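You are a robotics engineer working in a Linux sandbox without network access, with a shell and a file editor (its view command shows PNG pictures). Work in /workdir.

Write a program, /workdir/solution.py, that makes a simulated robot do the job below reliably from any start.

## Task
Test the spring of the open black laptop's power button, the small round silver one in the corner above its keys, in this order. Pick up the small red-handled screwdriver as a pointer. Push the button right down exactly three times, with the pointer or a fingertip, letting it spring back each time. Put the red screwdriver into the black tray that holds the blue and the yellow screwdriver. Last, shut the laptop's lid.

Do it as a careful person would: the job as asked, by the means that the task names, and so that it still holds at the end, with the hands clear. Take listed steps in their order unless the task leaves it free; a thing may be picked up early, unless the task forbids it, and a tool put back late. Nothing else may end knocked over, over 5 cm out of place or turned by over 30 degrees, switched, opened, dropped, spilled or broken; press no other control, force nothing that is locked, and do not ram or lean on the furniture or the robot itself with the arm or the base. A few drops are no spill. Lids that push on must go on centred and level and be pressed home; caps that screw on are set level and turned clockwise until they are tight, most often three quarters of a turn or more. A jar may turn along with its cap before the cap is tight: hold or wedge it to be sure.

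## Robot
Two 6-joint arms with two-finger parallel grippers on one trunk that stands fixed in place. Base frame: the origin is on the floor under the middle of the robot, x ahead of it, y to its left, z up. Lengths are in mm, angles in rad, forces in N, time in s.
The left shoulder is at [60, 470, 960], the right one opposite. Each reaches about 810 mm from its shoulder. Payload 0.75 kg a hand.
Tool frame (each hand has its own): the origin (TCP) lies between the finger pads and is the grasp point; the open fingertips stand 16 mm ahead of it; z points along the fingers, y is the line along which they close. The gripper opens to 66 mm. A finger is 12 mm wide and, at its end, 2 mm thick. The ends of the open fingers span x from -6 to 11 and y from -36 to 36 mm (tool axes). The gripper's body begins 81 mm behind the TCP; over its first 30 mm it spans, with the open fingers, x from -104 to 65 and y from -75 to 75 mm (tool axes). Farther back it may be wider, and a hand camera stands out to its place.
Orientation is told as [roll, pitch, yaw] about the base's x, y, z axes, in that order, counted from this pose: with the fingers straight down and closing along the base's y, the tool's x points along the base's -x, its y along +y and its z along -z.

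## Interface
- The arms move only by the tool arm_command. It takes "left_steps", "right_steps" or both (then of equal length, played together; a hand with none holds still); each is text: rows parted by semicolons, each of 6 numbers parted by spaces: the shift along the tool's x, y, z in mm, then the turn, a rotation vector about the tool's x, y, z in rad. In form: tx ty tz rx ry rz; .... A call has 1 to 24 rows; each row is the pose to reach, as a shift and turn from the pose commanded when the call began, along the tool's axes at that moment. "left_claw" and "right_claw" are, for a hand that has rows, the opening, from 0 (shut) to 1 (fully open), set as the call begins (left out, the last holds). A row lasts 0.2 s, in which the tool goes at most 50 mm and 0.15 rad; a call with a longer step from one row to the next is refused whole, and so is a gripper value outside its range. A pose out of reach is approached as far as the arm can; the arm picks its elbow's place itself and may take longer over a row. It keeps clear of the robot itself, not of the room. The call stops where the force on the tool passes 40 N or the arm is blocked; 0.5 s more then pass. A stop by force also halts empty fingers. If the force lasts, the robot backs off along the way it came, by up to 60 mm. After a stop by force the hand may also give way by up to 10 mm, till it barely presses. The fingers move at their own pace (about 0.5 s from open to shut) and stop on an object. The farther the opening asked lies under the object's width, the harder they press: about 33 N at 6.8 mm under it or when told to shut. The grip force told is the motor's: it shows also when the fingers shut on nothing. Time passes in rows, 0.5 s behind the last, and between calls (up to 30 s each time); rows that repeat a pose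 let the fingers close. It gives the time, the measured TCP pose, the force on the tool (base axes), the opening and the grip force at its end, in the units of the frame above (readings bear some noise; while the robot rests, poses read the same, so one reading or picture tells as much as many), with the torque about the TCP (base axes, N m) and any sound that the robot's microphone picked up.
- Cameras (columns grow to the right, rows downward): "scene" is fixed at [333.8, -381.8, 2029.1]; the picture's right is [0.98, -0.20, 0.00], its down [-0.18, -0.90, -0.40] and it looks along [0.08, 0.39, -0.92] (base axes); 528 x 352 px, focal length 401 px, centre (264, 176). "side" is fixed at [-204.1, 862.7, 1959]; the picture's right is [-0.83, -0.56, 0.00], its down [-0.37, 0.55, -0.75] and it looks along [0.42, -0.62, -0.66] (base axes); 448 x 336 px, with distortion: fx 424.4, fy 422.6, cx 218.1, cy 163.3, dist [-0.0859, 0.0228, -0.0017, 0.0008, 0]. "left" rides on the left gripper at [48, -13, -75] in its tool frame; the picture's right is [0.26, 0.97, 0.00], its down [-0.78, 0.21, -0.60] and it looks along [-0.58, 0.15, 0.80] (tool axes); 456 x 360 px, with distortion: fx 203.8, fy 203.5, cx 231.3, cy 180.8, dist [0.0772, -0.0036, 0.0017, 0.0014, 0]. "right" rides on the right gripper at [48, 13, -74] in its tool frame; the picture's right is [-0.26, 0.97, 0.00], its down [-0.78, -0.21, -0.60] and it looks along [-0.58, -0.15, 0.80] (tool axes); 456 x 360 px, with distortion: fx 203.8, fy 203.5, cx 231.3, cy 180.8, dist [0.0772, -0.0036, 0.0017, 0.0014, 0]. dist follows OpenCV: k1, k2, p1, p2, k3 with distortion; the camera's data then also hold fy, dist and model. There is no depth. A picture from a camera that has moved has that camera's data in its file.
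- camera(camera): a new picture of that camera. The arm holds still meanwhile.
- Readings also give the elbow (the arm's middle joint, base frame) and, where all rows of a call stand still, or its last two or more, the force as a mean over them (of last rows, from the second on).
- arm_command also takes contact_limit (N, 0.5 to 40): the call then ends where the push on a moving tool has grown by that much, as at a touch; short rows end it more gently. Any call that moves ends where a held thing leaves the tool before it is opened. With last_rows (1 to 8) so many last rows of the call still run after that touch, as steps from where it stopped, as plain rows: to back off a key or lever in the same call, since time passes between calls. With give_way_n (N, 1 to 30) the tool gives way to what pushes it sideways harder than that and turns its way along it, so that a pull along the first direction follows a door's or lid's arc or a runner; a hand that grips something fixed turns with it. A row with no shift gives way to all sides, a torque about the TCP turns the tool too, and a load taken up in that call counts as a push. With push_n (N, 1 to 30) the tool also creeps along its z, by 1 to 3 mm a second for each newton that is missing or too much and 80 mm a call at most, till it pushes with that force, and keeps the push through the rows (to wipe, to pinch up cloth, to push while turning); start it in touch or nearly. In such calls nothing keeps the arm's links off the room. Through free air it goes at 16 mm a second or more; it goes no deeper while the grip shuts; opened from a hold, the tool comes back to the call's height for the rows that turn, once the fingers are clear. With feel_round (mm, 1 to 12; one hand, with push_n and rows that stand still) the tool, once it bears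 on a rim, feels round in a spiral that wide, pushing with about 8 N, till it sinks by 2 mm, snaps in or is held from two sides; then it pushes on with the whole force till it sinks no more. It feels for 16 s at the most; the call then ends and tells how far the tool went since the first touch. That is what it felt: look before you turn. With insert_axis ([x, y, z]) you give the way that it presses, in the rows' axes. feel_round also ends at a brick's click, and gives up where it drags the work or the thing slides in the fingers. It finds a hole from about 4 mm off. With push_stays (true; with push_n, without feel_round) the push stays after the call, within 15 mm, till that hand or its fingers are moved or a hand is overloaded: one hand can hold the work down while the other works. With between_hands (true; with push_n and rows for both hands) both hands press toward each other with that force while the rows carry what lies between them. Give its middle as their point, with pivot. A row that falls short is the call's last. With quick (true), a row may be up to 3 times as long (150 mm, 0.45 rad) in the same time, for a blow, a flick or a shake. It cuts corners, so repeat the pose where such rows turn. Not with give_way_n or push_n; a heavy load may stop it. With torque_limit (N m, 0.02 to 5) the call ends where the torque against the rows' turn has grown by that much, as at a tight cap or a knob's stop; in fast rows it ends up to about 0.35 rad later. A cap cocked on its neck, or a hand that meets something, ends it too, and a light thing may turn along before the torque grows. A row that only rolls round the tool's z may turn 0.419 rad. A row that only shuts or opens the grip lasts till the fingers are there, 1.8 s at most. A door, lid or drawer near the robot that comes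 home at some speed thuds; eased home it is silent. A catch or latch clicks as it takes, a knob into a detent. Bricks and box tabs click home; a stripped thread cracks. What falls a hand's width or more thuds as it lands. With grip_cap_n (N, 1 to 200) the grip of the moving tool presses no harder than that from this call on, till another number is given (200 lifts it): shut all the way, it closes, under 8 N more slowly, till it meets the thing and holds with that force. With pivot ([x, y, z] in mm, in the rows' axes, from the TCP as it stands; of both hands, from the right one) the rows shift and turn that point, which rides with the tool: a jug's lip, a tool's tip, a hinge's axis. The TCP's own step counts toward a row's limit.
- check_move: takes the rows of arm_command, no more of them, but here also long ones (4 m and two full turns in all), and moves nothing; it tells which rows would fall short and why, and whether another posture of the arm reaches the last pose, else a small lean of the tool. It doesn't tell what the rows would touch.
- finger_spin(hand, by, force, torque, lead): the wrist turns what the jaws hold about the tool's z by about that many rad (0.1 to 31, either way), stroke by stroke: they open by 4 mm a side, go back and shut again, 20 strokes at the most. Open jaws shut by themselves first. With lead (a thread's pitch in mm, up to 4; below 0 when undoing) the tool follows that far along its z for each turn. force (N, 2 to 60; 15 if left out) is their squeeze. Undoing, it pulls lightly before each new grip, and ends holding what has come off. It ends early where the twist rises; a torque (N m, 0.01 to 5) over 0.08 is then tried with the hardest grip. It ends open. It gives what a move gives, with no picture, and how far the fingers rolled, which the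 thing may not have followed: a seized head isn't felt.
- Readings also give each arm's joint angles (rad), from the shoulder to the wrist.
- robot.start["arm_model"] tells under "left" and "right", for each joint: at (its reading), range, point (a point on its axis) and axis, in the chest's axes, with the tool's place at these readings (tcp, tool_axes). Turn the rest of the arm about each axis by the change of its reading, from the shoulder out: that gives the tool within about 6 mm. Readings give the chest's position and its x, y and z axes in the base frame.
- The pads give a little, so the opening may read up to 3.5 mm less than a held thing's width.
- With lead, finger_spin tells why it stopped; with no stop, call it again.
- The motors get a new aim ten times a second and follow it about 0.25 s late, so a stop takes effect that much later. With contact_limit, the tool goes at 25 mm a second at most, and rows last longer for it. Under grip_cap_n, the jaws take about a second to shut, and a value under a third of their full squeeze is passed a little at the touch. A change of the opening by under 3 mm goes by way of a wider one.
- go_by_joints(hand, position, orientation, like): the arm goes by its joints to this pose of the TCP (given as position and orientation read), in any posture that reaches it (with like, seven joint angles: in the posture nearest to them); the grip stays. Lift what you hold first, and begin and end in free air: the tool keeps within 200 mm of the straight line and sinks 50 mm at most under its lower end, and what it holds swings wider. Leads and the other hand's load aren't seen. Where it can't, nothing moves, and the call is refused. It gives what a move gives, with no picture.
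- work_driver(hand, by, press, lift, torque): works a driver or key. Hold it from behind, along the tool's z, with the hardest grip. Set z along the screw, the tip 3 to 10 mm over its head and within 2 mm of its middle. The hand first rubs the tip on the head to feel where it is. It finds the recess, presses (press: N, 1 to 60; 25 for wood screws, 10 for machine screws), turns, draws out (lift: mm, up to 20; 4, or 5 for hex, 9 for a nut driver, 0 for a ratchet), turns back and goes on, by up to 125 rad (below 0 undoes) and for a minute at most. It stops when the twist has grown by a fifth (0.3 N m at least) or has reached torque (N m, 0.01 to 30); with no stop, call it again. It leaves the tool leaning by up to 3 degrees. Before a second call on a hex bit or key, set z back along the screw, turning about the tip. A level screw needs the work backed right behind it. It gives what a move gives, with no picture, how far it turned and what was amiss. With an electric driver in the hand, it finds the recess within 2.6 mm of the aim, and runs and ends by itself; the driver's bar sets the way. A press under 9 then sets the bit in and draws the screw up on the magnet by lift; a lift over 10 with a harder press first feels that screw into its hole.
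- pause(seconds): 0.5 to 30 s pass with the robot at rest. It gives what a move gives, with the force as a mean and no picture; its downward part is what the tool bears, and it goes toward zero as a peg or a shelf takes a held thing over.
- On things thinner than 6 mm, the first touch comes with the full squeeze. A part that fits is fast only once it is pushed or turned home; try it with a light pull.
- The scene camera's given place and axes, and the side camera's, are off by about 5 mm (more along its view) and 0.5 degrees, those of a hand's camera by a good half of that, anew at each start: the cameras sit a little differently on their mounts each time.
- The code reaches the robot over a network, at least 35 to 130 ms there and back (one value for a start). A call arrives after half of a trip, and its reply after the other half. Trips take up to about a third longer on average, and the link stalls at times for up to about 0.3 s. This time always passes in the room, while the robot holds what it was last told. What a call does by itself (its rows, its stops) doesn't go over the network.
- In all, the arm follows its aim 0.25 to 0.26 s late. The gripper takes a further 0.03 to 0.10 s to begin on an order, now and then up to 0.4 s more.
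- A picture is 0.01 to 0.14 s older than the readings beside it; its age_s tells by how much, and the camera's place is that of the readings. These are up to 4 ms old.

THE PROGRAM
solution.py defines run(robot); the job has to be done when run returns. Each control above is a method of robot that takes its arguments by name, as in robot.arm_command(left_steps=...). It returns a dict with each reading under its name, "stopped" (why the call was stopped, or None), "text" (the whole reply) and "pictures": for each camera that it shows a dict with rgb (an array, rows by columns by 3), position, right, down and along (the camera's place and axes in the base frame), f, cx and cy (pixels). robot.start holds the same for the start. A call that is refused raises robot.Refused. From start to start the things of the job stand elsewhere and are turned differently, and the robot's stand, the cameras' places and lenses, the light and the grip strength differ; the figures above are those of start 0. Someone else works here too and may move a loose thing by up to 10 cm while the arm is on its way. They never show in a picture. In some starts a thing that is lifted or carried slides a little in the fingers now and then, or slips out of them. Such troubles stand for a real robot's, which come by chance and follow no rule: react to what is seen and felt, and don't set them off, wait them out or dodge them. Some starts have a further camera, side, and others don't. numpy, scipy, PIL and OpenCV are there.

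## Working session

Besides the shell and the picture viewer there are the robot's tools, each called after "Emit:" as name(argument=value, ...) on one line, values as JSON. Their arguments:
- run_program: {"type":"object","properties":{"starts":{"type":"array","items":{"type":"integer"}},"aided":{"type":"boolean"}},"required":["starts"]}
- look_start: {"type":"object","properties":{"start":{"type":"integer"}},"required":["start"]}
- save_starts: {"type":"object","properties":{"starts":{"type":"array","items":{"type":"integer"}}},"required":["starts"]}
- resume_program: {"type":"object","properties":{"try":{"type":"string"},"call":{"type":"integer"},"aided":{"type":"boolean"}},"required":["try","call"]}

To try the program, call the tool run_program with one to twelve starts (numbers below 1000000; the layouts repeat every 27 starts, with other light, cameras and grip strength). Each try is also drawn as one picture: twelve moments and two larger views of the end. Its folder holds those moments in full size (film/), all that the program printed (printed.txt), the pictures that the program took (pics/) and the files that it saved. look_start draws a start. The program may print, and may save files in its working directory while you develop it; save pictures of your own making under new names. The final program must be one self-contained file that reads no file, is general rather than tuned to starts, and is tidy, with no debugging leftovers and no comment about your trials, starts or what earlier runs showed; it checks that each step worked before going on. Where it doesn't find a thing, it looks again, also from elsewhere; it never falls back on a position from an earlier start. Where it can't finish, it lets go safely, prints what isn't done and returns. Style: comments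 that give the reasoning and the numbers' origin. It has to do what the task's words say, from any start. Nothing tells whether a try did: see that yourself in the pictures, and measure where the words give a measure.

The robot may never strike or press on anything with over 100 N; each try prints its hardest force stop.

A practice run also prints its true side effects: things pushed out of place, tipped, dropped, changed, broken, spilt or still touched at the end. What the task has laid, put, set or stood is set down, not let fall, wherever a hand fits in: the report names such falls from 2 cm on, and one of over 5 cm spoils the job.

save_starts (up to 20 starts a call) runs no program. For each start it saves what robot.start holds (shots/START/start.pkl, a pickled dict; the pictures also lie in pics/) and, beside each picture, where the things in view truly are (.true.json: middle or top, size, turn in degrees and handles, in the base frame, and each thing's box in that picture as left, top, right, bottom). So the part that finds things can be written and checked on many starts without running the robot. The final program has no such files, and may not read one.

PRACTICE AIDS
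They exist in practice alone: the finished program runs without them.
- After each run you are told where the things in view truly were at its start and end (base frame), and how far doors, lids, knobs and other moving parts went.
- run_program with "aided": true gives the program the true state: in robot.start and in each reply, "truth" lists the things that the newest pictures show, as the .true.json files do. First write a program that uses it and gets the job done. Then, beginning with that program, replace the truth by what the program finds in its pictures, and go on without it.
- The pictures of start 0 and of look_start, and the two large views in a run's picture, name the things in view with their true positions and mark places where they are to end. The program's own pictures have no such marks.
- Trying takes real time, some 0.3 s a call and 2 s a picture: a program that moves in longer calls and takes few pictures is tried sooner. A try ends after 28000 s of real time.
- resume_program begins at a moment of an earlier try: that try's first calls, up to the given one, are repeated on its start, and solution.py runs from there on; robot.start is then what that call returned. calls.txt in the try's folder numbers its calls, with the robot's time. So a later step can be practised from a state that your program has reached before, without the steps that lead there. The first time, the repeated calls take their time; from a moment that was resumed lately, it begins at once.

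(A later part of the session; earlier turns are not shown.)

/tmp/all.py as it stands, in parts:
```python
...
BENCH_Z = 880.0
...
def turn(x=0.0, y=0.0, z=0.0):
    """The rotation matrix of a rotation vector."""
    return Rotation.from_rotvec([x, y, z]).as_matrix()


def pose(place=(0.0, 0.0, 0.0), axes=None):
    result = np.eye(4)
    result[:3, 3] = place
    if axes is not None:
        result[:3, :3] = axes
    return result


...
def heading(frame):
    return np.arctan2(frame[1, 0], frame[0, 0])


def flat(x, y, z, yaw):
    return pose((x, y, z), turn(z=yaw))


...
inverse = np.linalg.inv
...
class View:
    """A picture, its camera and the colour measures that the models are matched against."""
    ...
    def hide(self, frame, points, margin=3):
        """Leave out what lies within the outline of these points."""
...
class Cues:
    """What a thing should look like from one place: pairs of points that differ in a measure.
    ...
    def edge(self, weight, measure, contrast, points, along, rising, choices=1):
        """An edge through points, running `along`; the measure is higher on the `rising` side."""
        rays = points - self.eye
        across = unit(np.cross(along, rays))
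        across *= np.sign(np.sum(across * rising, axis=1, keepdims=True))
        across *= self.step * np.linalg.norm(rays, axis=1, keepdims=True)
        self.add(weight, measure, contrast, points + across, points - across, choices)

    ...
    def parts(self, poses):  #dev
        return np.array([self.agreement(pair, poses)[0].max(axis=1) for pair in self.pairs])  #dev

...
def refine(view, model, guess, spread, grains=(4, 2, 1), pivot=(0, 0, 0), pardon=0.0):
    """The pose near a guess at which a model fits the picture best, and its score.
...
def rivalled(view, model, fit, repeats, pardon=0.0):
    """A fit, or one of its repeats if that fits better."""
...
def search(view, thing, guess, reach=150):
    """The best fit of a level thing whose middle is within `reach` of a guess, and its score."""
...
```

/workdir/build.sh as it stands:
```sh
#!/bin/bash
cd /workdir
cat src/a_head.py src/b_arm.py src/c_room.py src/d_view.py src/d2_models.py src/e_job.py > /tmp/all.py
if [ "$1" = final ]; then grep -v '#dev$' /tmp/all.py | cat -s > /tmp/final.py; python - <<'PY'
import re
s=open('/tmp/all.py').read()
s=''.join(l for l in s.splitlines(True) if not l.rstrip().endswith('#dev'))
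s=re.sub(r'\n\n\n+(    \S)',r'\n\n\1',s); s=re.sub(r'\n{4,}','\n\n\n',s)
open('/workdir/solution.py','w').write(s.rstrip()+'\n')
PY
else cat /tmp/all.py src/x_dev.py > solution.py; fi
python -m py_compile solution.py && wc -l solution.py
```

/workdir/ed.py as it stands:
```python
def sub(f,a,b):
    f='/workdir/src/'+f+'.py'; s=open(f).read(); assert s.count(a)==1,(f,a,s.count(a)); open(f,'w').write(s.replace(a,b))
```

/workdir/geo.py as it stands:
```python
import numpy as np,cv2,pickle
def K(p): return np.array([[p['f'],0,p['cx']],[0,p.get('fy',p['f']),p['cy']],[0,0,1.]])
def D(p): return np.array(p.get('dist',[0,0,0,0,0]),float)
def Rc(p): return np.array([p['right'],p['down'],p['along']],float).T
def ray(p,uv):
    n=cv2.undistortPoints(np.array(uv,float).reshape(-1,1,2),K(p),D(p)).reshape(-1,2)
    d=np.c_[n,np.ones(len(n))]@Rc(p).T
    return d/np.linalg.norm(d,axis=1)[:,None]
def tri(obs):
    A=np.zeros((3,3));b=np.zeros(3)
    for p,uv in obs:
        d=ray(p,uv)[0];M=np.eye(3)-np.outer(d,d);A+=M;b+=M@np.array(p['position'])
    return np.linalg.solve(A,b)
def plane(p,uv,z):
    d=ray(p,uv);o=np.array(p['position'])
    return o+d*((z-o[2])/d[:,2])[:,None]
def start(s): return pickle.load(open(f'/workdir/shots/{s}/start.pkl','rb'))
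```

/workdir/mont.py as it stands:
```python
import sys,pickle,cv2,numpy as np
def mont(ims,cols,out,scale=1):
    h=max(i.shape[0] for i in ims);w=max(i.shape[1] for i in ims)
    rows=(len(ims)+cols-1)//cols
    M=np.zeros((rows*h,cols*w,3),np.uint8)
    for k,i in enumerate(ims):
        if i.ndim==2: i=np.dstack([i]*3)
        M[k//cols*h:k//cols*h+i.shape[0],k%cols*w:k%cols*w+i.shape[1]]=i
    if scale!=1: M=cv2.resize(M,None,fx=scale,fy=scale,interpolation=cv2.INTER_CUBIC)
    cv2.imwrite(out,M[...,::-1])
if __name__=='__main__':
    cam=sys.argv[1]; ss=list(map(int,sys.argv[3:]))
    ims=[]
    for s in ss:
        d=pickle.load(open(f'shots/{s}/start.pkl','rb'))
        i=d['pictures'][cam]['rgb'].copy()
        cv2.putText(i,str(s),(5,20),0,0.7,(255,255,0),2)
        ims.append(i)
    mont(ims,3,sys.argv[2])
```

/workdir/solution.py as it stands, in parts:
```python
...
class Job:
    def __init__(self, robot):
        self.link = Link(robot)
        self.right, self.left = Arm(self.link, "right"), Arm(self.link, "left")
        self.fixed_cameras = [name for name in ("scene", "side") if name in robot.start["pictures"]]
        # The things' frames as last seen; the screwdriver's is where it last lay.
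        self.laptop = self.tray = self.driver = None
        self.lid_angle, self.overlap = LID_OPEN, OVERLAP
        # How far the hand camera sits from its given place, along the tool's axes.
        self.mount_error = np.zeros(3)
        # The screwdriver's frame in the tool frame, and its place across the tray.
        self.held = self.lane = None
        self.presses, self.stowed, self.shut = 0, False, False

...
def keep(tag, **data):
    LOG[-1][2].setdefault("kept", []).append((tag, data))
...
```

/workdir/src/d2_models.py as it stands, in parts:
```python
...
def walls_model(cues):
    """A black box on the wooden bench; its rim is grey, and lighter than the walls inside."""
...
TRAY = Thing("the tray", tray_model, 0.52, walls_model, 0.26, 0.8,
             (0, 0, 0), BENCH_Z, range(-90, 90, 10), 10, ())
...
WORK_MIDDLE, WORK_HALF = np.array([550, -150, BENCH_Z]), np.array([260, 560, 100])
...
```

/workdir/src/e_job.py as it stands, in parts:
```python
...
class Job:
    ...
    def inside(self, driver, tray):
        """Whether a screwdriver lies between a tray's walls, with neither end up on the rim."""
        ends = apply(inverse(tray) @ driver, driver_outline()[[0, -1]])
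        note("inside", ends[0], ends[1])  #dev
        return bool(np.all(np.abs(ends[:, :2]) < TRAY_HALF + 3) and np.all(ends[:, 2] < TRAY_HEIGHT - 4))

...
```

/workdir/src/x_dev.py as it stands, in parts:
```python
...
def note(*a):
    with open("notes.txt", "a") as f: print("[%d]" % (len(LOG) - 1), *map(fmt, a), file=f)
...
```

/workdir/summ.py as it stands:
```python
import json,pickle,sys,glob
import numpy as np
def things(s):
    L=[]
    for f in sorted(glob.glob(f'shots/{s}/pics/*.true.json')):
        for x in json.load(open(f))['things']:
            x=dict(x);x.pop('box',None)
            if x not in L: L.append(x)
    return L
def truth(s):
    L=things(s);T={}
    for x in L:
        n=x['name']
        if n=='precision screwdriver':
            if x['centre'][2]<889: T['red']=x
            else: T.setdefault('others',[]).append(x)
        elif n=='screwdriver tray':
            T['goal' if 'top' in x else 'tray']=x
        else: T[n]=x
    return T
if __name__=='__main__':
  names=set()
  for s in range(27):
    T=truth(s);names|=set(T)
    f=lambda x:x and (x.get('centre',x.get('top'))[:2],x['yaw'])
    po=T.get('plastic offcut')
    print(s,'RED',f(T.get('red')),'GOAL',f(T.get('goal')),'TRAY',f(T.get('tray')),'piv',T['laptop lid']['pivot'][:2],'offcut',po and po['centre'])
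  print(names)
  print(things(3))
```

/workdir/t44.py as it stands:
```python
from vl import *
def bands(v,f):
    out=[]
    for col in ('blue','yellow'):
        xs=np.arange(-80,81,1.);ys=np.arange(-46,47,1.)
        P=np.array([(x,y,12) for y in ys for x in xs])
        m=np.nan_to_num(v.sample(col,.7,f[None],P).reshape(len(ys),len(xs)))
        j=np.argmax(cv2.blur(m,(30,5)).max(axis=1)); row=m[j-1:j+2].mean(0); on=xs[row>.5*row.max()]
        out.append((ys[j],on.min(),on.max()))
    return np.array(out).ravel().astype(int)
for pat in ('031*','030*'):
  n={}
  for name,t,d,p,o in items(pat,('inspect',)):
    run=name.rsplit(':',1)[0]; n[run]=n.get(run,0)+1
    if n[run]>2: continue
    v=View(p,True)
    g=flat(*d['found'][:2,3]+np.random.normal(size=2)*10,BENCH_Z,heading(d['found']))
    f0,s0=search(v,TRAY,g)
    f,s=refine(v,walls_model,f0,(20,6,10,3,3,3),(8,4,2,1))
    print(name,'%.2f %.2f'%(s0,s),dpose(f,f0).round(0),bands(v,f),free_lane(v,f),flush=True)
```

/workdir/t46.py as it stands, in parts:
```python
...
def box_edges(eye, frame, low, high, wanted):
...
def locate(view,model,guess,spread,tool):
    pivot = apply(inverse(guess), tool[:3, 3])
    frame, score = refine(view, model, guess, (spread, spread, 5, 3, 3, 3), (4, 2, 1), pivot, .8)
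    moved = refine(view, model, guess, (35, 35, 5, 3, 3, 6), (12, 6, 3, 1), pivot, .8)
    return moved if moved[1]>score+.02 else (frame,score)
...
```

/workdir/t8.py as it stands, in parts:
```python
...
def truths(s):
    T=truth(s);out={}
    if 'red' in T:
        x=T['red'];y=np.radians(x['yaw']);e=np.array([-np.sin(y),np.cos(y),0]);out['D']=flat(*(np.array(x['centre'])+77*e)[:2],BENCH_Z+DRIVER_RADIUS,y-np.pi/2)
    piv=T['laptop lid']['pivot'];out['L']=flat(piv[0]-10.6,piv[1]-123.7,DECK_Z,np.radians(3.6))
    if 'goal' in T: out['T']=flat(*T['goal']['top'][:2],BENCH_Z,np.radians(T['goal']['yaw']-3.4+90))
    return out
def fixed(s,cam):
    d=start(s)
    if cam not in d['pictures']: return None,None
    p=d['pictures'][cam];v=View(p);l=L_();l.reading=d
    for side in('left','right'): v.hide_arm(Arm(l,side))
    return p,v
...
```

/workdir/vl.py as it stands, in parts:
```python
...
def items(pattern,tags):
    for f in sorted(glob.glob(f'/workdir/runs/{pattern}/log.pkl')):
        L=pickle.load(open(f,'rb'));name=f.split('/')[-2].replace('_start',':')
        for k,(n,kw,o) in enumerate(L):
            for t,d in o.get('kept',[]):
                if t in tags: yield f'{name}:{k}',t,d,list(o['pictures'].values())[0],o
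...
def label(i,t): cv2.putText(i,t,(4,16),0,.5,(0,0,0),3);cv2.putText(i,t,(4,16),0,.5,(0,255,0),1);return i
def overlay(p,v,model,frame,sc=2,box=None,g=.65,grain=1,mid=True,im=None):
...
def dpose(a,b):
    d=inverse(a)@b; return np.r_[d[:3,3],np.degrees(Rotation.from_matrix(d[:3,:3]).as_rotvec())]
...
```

View /workdir/v/z.png

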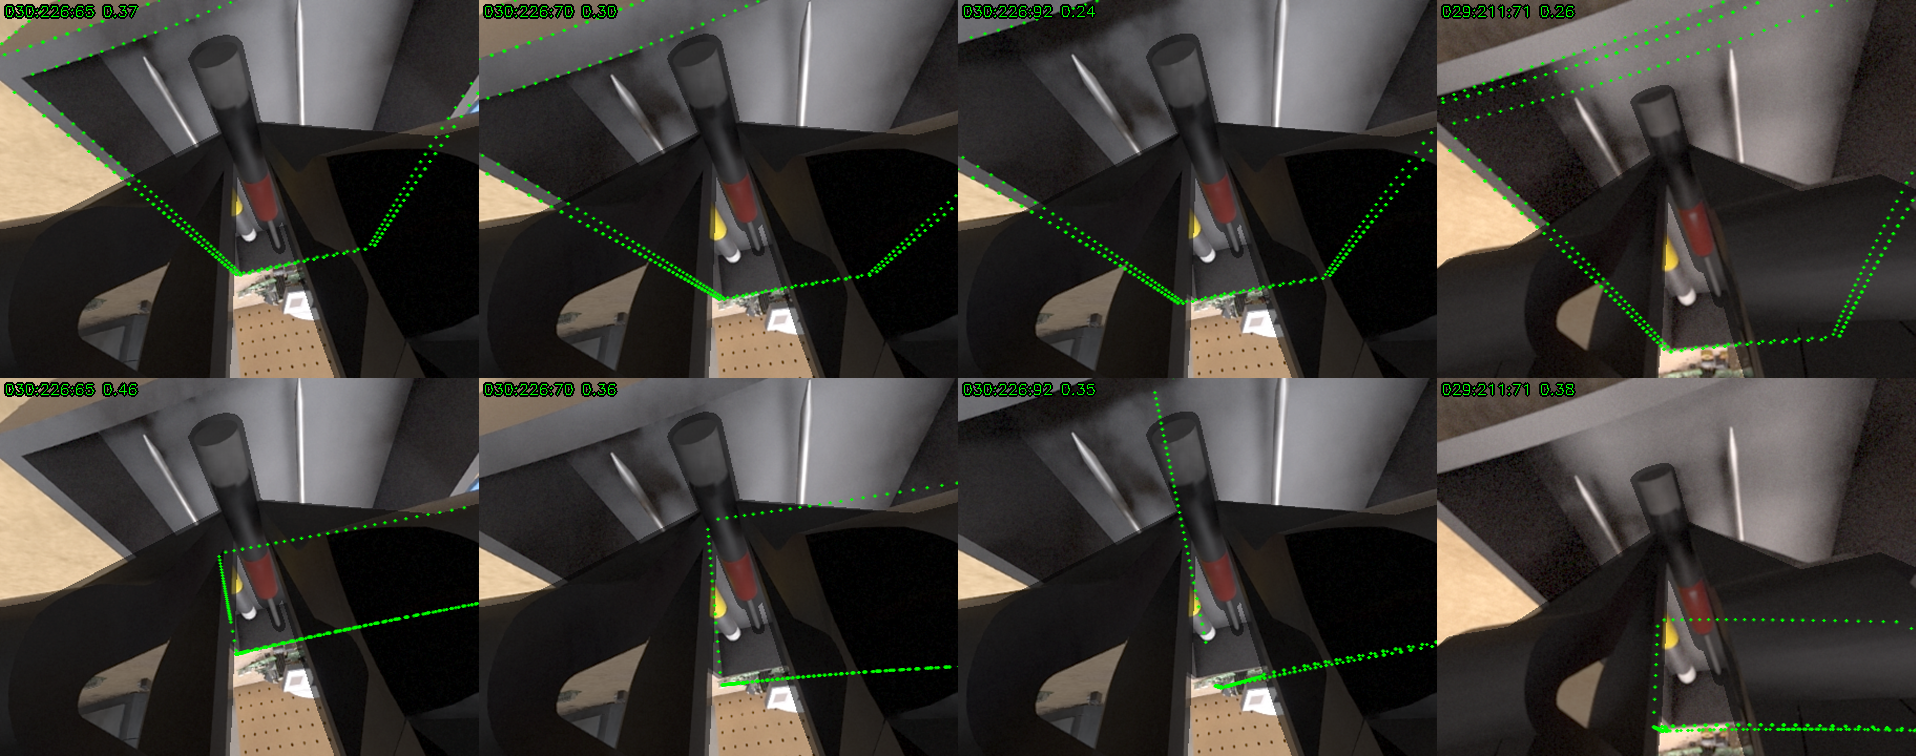

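```bash
cd /workdir && export OMP_NUM_THREADS=1 OPENBLAS_NUM_THREADS=1 && python - <<'E'
from ed import sub
sub('d2_models','''    points, along, outward = np.transpose(found, (1, 0, 2)) @ frame[:3, :3].T''','''    points, along, outward = np.reshape(found, (-1, 3, 3)).transpose(1, 0, 2) @ frame[:3, :3].T''')
sub('d2_models','''def walls_model(cues):
    """A black box on the wooden bench; its rim is grey, and lighter than the walls inside."""''','''def walls_model(cues, rim_weight=2):
    """A black box on the wooden bench. Its rim is grey: paler than what shows inside it, and
    than the walls' outer faces, which are black or mirror the bench.
    """''')
sub('d2_models','''    points, along, outward = box_edges(cues.eye, pose(), *inner, lambda out, faces: out[2] > 0 and faces == 1)
    cues.edge(1, "light", 15, points, along, outward * (1, 1, 0))


def tray_model(cues):
    walls_model(cues)
''','''    within = box_edges(cues.eye, pose(), *inner, lambda out, _: out[2] > 0)
    points, along, outward = box_edges(cues.eye, pose(), *outer, lambda out, faces: out[2] > 0 and faces == 2)
    points, along, rising = map(np.vstack, zip(within, (points, along, -outward)))
    cues.edge(rim_weight, "pale", 15, points, along, rising * (1, 1, 0))


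def tray_model(cues):
    # From afar the rim is hardly a pixel wide.
    walls_model(cues, rim_weight=1)
''')
sub('e_job','''    def locate(self, view, thing, guess, spread):''','''    def locate(self, view, thing, guess, spread, may_have_moved=True):''')
sub('e_job','''        # Someone may have moved it since the last look; along an edge, that hardly spoils the fit.
        moved = refine(view, thing.detail, guess, (35, 35, 5, 3, 3, 6), (12, 6, 3, 1), pivot, thing.pardon)
        moved = rivalled(view, thing.detail, moved, thing.repeats, thing.pardon)
        if moved[1] > score + 0.02:
            note("   wide fit", score, moved[1])  #dev
            frame, score = moved
''','''        if may_have_moved:
            # A shift along an edge hardly spoils the fit, so a wide one is tried in any case.
            moved = refine(view, thing.detail, guess, (35, 35, 5, 3, 3, 6), (12, 6, 3, 1), pivot, thing.pardon)
            moved = rivalled(view, thing.detail, moved, thing.repeats, thing.pardon)
            if moved[1] > score + 0.02:
                note("   wide fit", score, moved[1])  #dev
                frame, score = moved
''')
sub('e_job','''        tray = self.locate(view, TRAY, self.tray, 4 + 0.08 * distance)
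''','''        # With the fingers in it, too little of the tray shows for a wide fit.
        tray = self.locate(view, TRAY, self.tray, 4 + 0.08 * distance, may_have_moved=distance > 30)
''')
E
cat > t43.py <<'E'
from t8 import *
for s in range(200,227,2):
  line=''
  for cam in ('scene','side'):
        p,v=fixed(s,cam); g=truths(s).get('T',truths(s%27).get('T'))
        f,sc=search(v,TRAY,pose(WORK_MIDDLE),550)
        if (inverse(g)@f)[0,0]<0: f=f@pose(axes=turn(z=np.pi))
        e=dpose(g,f)
        v.hide(g,[(x,y,z) for x in(-100,100) for y in (-65,65) for z in (0,40)])
        f2,sc2=search(v,TRAY,pose(WORK_MIDDLE),550)
        line+=f' | {cam} {sc:.2f} {e[[0,1,5]].round().astype(int)} false {sc2:.2f}'
  print(s,line,flush=True)
E
time python t43.py; sed -i 's/j=np.argmax(cv2.blur(m,(30,5)).max(axis=1));/j=max(1,np.argmax(cv2.blur(m,(30,5)).max(axis=1)));/' t44.py; python t44.py
```

```text
200  | scene 0.67 [-1 -1  0] false 0.31 | side 0.58 [-3  1 -1] false 0.26
202  | scene 0.61 [ 3  2 -1] false 0.29 | side 0.31 [12  5 -1] false 0.26
204  | scene 0.62 [1 5 1] false 0.34 | side 0.65 [14  3  0] false 0.30
206  | scene 0.52 [-8 -7  1] false 0.31 | side 0.35 [-2  1  1] false 0.25
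208  | scene 0.67 [-4 -7  0] false 0.35 | side 0.26 [334  59  66] false 0.26
210  | scene 0.55 [-8  5  0] false 0.37 | side 0.63 [5 4 0] false 0.31
212  | scene 0.53 [ 4 -3  0] false 0.32 | side 0.55 [-2 -9  0] false 0.30
214  | scene 0.65 [7 5 0] false 0.32 | side 0.65 [3 1 0] false 0.30
216  | scene 0.63 [-7 -2  0] false 0.30 | side 0.61 [ 5 -1  0] false 0.29
218  | scene 0.56 [-5 -3 -1] false 0.30 | side 0.23 [ -29 -408  -81] false 0.23
220  | scene 0.59 [-12  -5   0] false 0.34 | side 0.61 [-2 -4  0] false 0.29
222  | scene 0.68 [-9 15  1] false 0.33 | side 0.66 [-3  5  0] false 0.34
224  | scene 0.63 [8 2 0] false 0.35 | side 0.64 [ 2  7 -1] false 0.24
226  | scene 0.49 [-2  2  0] false 0.38 | side 0.63 [7 5 0] false 0.23
031:100:9 0.65 0.59 [ 1.  0. -1.  1. -0. -0.] [ 15  -5  32 -36  -6  31] -12.0
031:100:71 0.64 0.60 [-1. -0.  1.  2.  0.  0.] [ 15  -5  31 -42  -7  30] -15.0
031:101:9 0.75 0.71 [ 0.  0. -0.  1. -0.  0.] [ 13  -5  31 -35  -7  30] -12.0
031:101:74 0.74 0.70 [ 0.  0. -0.  0. -0.  0.] [ 13  -6  31 -36  -6  30] -12.0
031:102:12 0.65 0.60 [ 1.  0. -0. -0. -1. -0.] [ 14  -7  30 -36  -6  30] -12.0
031:102:77 0.66 0.61 [-0. -0.  1. -0. -0. -0.] [ 15  -7  30 -36  -7  30] -12.0
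031:103:9 0.62 0.55 [ 1.  1. -1.  1. -0. -0.] [ 14  -8  29 -36  -7  29] -12.0
031:103:82 0.61 0.56 [-1. -1.  1. -1.  0. -0.] [ 14  -7  30 -36  -6  30] -12.0
031:104:9 0.64 0.57 [-0. -0.  0.  0.  0. -0.] [-14 -23  14  37 -24  14] 12.0
031:104:77 0.65 0.58 [-0. -0. -0.  0.  0.  0.] [-21 -23  14  31 -24  14] 6.0
031:105:9 0.66 0.59 [ 0.  1. -2.  1. -0. -0.] [-13 -23  14  39 -23  14] 12.0
031:105:75 0.65 0.58 [-0. -0.  0. -0.  0.  0.] [-13 -23  14  38 -24  13] 12.0
031:106:9 0.71 0.67 [ 1.  1. -1.  0. -0. -0.] [ 13  -6  31 -36  -5  30] -12.0
031:106:70 0.71 0.67 [ 0. -0. -0. -0. -0. -0.] [ 14  -4  31 -36  -5  31] -12.0
031:107:9 0.64 0.58 [-0. -0.  1.  0. -0. -0.] [ 14  -5  31 -36  -6  31] -12.0
031:107:79 0.64 0.59 [ 1.  0. -1.  0. -0.  0.] [ 14  -5  31 -36  -6  31] -12.0
031:108:9 0.69 0.63 [-1. -0.  1.  0.  1. -0.] [-13 -22  15  38 -22  15] 12.0
031:108:72 0.66 0.61 [ 2.  1. -3.  1. -0. -0.] [-13 -22  15  38 -23  15] 12.0
031:109:9 0.64 0.59 [ 0. -0. -0.  0. -0. -0.] [ 15  -5  32 -36  -5  31] -12.0
031:109:68 0.65 0.59 [ 0.  0.  0.  0. -0. -0.] [  8  -5  32 -42  -6  31] -18.0
031:110:9 0.64 0.56 [ 0.  1. -1.  0. -0. -0.] [-12 -24  13  39 -24  14] 12.0
031:110:71 0.67 0.60 [-0. -0.  0. -0. -0. -0.] [-13 -24  13  38 -24  13] 12.0
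031:111:9 0.64 0.56 [ 1. -0. -1. -0. -0. -0.] [-14 -21  15  36 -23  14] 9.0
031:111:100 0.66 0.59 [ 1. -1. -2. -1. -0. -0.] [-15 -22  15  37 -23  14] 9.0
030:213:6 0.69 0.62 [ 1.  1. -2.  0. -0.  0.] [-13 -24  13  39 -24  13] 12.0
030:213:76 0.69 0.61 [-0. -1.  1. -0.  0.  0.] [-14 -23  14  38 -24  13] 12.0
030:217:6 0.63 0.56 [ 0. -0.  0.  1. -0. -0.] [ 15  -5  32 -36  -6  31] -12.0
030:217:76 0.63 0.56 [ 0.  0. -0.  1. -0.  0.] [ 15  -6  32 -35  -6  30] -12.0
030:219:6 0.68 0.61 [ 1. -0. -1. -0. -0.  0.] [-14 -22  15  37 -23  14] 12.0
030:219:108 0.68 0.62 [ 1. -0. -2. -0. -0.  0.] [-14 -22  15  36 -23  14] 9.0
030:220:6 0.63 0.57 [ 0.  0. -0.  1. -0.  0.] [ 15  -4  31 -36  -6  32] -12.0
030:220:89 0.61 0.54 [-0.  0.  1.  0. -0.  0.] [ 15  -3  31 -36  -5  31] -12.0
030:222:6 0.68 0.62 [ 0.  0. -0.  0. -0. -0.] [ 15  -3  31 -36  -5  31] -12.0
030:222:89 0.67 0.63 [ 2.  1. -2.  0. -1. -0.] [ 23  -3  31 -36  -5  31] -6.0
030:223:6 0.55 0.54 [-1.  1.  2.  3.  0.  1.] [ 14  -6  32 -36  -6  32] -12.0
030:223:102 0.61 0.56 [ 1.  1. -2.  1. -0. -0.] [  3  -5  32 -45  -5  31] 27.0
030:226:11 0.68 0.63 [ 0.  0. -0.  1.  0.  0.] [ 14  -8  30 -35  -8  30] -9.0
030:226:99 0.67 0.62 [-0.  0. -0.  1.  0. -0.] [ 15  -7  30 -35  -7  30] -12.0
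030:235:8 0.53 0.42 [ 1. -0. -1. -0. -1. -0.] [ 17  -4  31 -29  -6  33] -6.0
030:235:94 0.53 0.42 [ 1.  1. -2. -0. -0. -0.] [ 42  -7  28 -29  -4  33] 6.0
real	5m2.016s
user	4m57.879s
sys	0m7.713s
```

```bash
cd /workdir && export OMP_NUM_THREADS=1 OPENBLAS_NUM_THREADS=1 && python - <<'E'
from ed import sub
sub('d2_models','tray_model, 0.52,','tray_model, 0.48,')
E
cat > t41.py <<'E'
from vl import *
ims=[]
for run in ('030_start235','030_start223'):
  for name,t,d,p,o in list(items(run,('inspect',)))[:2]:
    v=View(p,True)
    f,s=search(v,TRAY,flat(*d['found'][:2,3],BENCH_Z,heading(d['found'])))
    print(name,s,f[:3,3],Cues(v,tray_model,f,1).parts(f[None]).T)
    ims+=[label(overlay(p,v,walls_model,f,sc=2.5,box=(130,10,320,220),g=.8),name)]
cv2.imwrite('v/z.png',np.hstack(ims)[...,::-1])
E
python t41.py
```

```text
030:235:8 0.5328487952550253 [ 424.28 -312.31  894.28] [[0.39 0.4  0.46 0.74 0.82]]
030:235:94 0.6075141429901123 [ 434.88 -306.9   882.99] [[0.48 0.53 0.57 0.75 0.82]]
030:223:6 0.5674375693003336 [ 444.97 -267.46  870.23] [[0.45 0.46 0.49 0.79 0.8 ]]
030:223:102 0.5082190831502279 [ 436.38 -279.97  893.71] [[0.33 0.3  0.43 0.81 0.77]]
```

View /workdir/v/z.png

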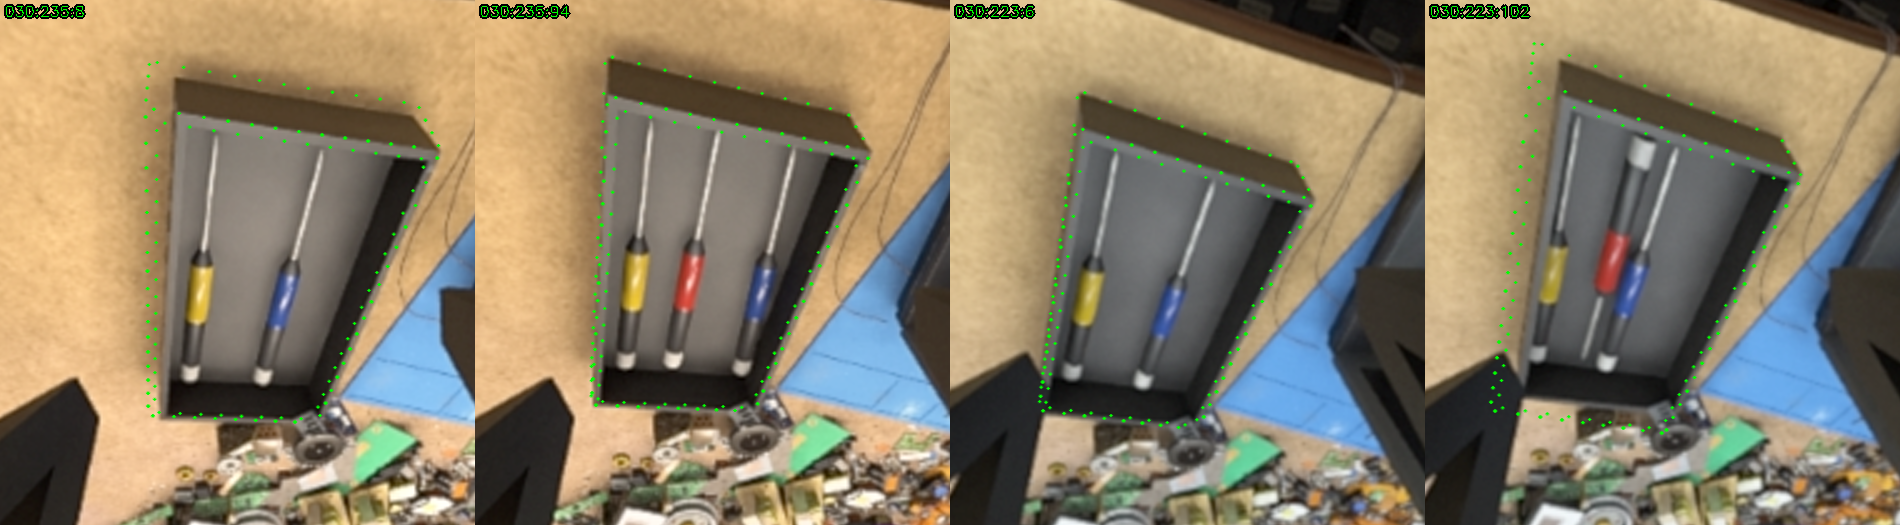

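```bash
cd /workdir && export OMP_NUM_THREADS=1 OPENBLAS_NUM_THREADS=1 && cat > t50.py <<'E'
from vl import *
rng=np.random.default_rng(0)
for pat in ('030*','029*','028*'):
  n={}
  for name,t,d,p,o in items(pat,('inspect',)):
    run=name.rsplit(':',1)[0]; n[run]=n.get(run,0)+1
    if n[run]>2: continue
    v=View(p,True)
    g=flat(*d['found'][:2,3]+rng.normal(size=2)*10,BENCH_Z,heading(d['found']))
    f0,s0=search(v,TRAY,g)
    w0=Cues(v,walls_model,f0,1).score(f0[None])[0]
    lv=flat(*f0[:2,3],BENCH_Z,heading(f0))
    r=[w0]
    for gg,sp,gr in ((lv,(10,10,6,3,3,2),(3,2,1)),(f0,(10,10,10,3,3,2),(2,1)),(lv,(10,10,6,3,3,2),(2,1))):
        r.append(refine(v,walls_model,gg,sp,gr)[1])
    r=np.array(r)
    if r.max()-r.min()>.02: print(name,'%.2f'%s0,r,flush=True)
E
time python t50.py
```

```text
030:223:6 0.50 [0.36 0.54 0.54 0.55]
030:235:8 0.53 [0.42 0.55 0.56 0.56]
030:235:94 0.53 [0.41 0.52 0.42 0.53]
029:211:77 0.55 [0.39 0.48 0.47 0.48]
029:223:5 0.59 [0.48 0.57 0.57 0.57]
028:212:18 0.57 [0.42 0.46 0.46 0.44]
028:212:129 0.56 [0.44 0.48 0.49 0.49]
028:215:63 0.55 [0.44 0.45 0.43 0.45]
real	2m45.647s
user	2m46.702s
sys	0m3.364s
```

```bash
cd /workdir && export OMP_NUM_THREADS=1 OPENBLAS_NUM_THREADS=1 && python - <<'E'
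from ed import sub
sub('e_job','''            note("inspect", score, tray[:3, 3])  #dev
            keep("inspect", found=tray, score=score)  #dev
            # Where the tray is known to stand, a poorer fit will do.
            if score > 0.8 * TRAY.enough:
                self.tray = flat(*tray[:2, 3], BENCH_Z, heading(tray))
                return view, tray
''','''            note("inspect", score, tray[:3, 3])  #dev
            # Where the tray is known to stand, a poorer fit will do.
            if score > 0.8 * TRAY.enough:
                # The coarse search may take the tray's soft shadow for a wall; a fine fit does not.
                tray, _ = refine(view, TRAY.detail, standing(tray, BENCH_Z), (10, 10, 6, 3, 3, 2), (2, 1))
                keep("inspect", found=tray, score=_)  #dev
                note("   fine", _, tray[:3, 3])  #dev
                self.tray = standing(tray, BENCH_Z)
                return view, tray
''')
sub('e_job','''        frame, belief = flat(*frame[:2, 3], thing.height, heading(frame)), score / thing.enough''','''        frame, belief = standing(frame, thing.height), score / thing.enough''')
sub('a_head','''def levelled(frame''','''def standing(frame, height):
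    """A frame made level and set at a known height."""
    return flat(*frame[:2, 3], height, heading(frame))


def levelled(frame''')
E
./build.sh && sed -i 's/("scene", "side")/("scene",)/' solution.py
```

```text
1613 solution.py
```

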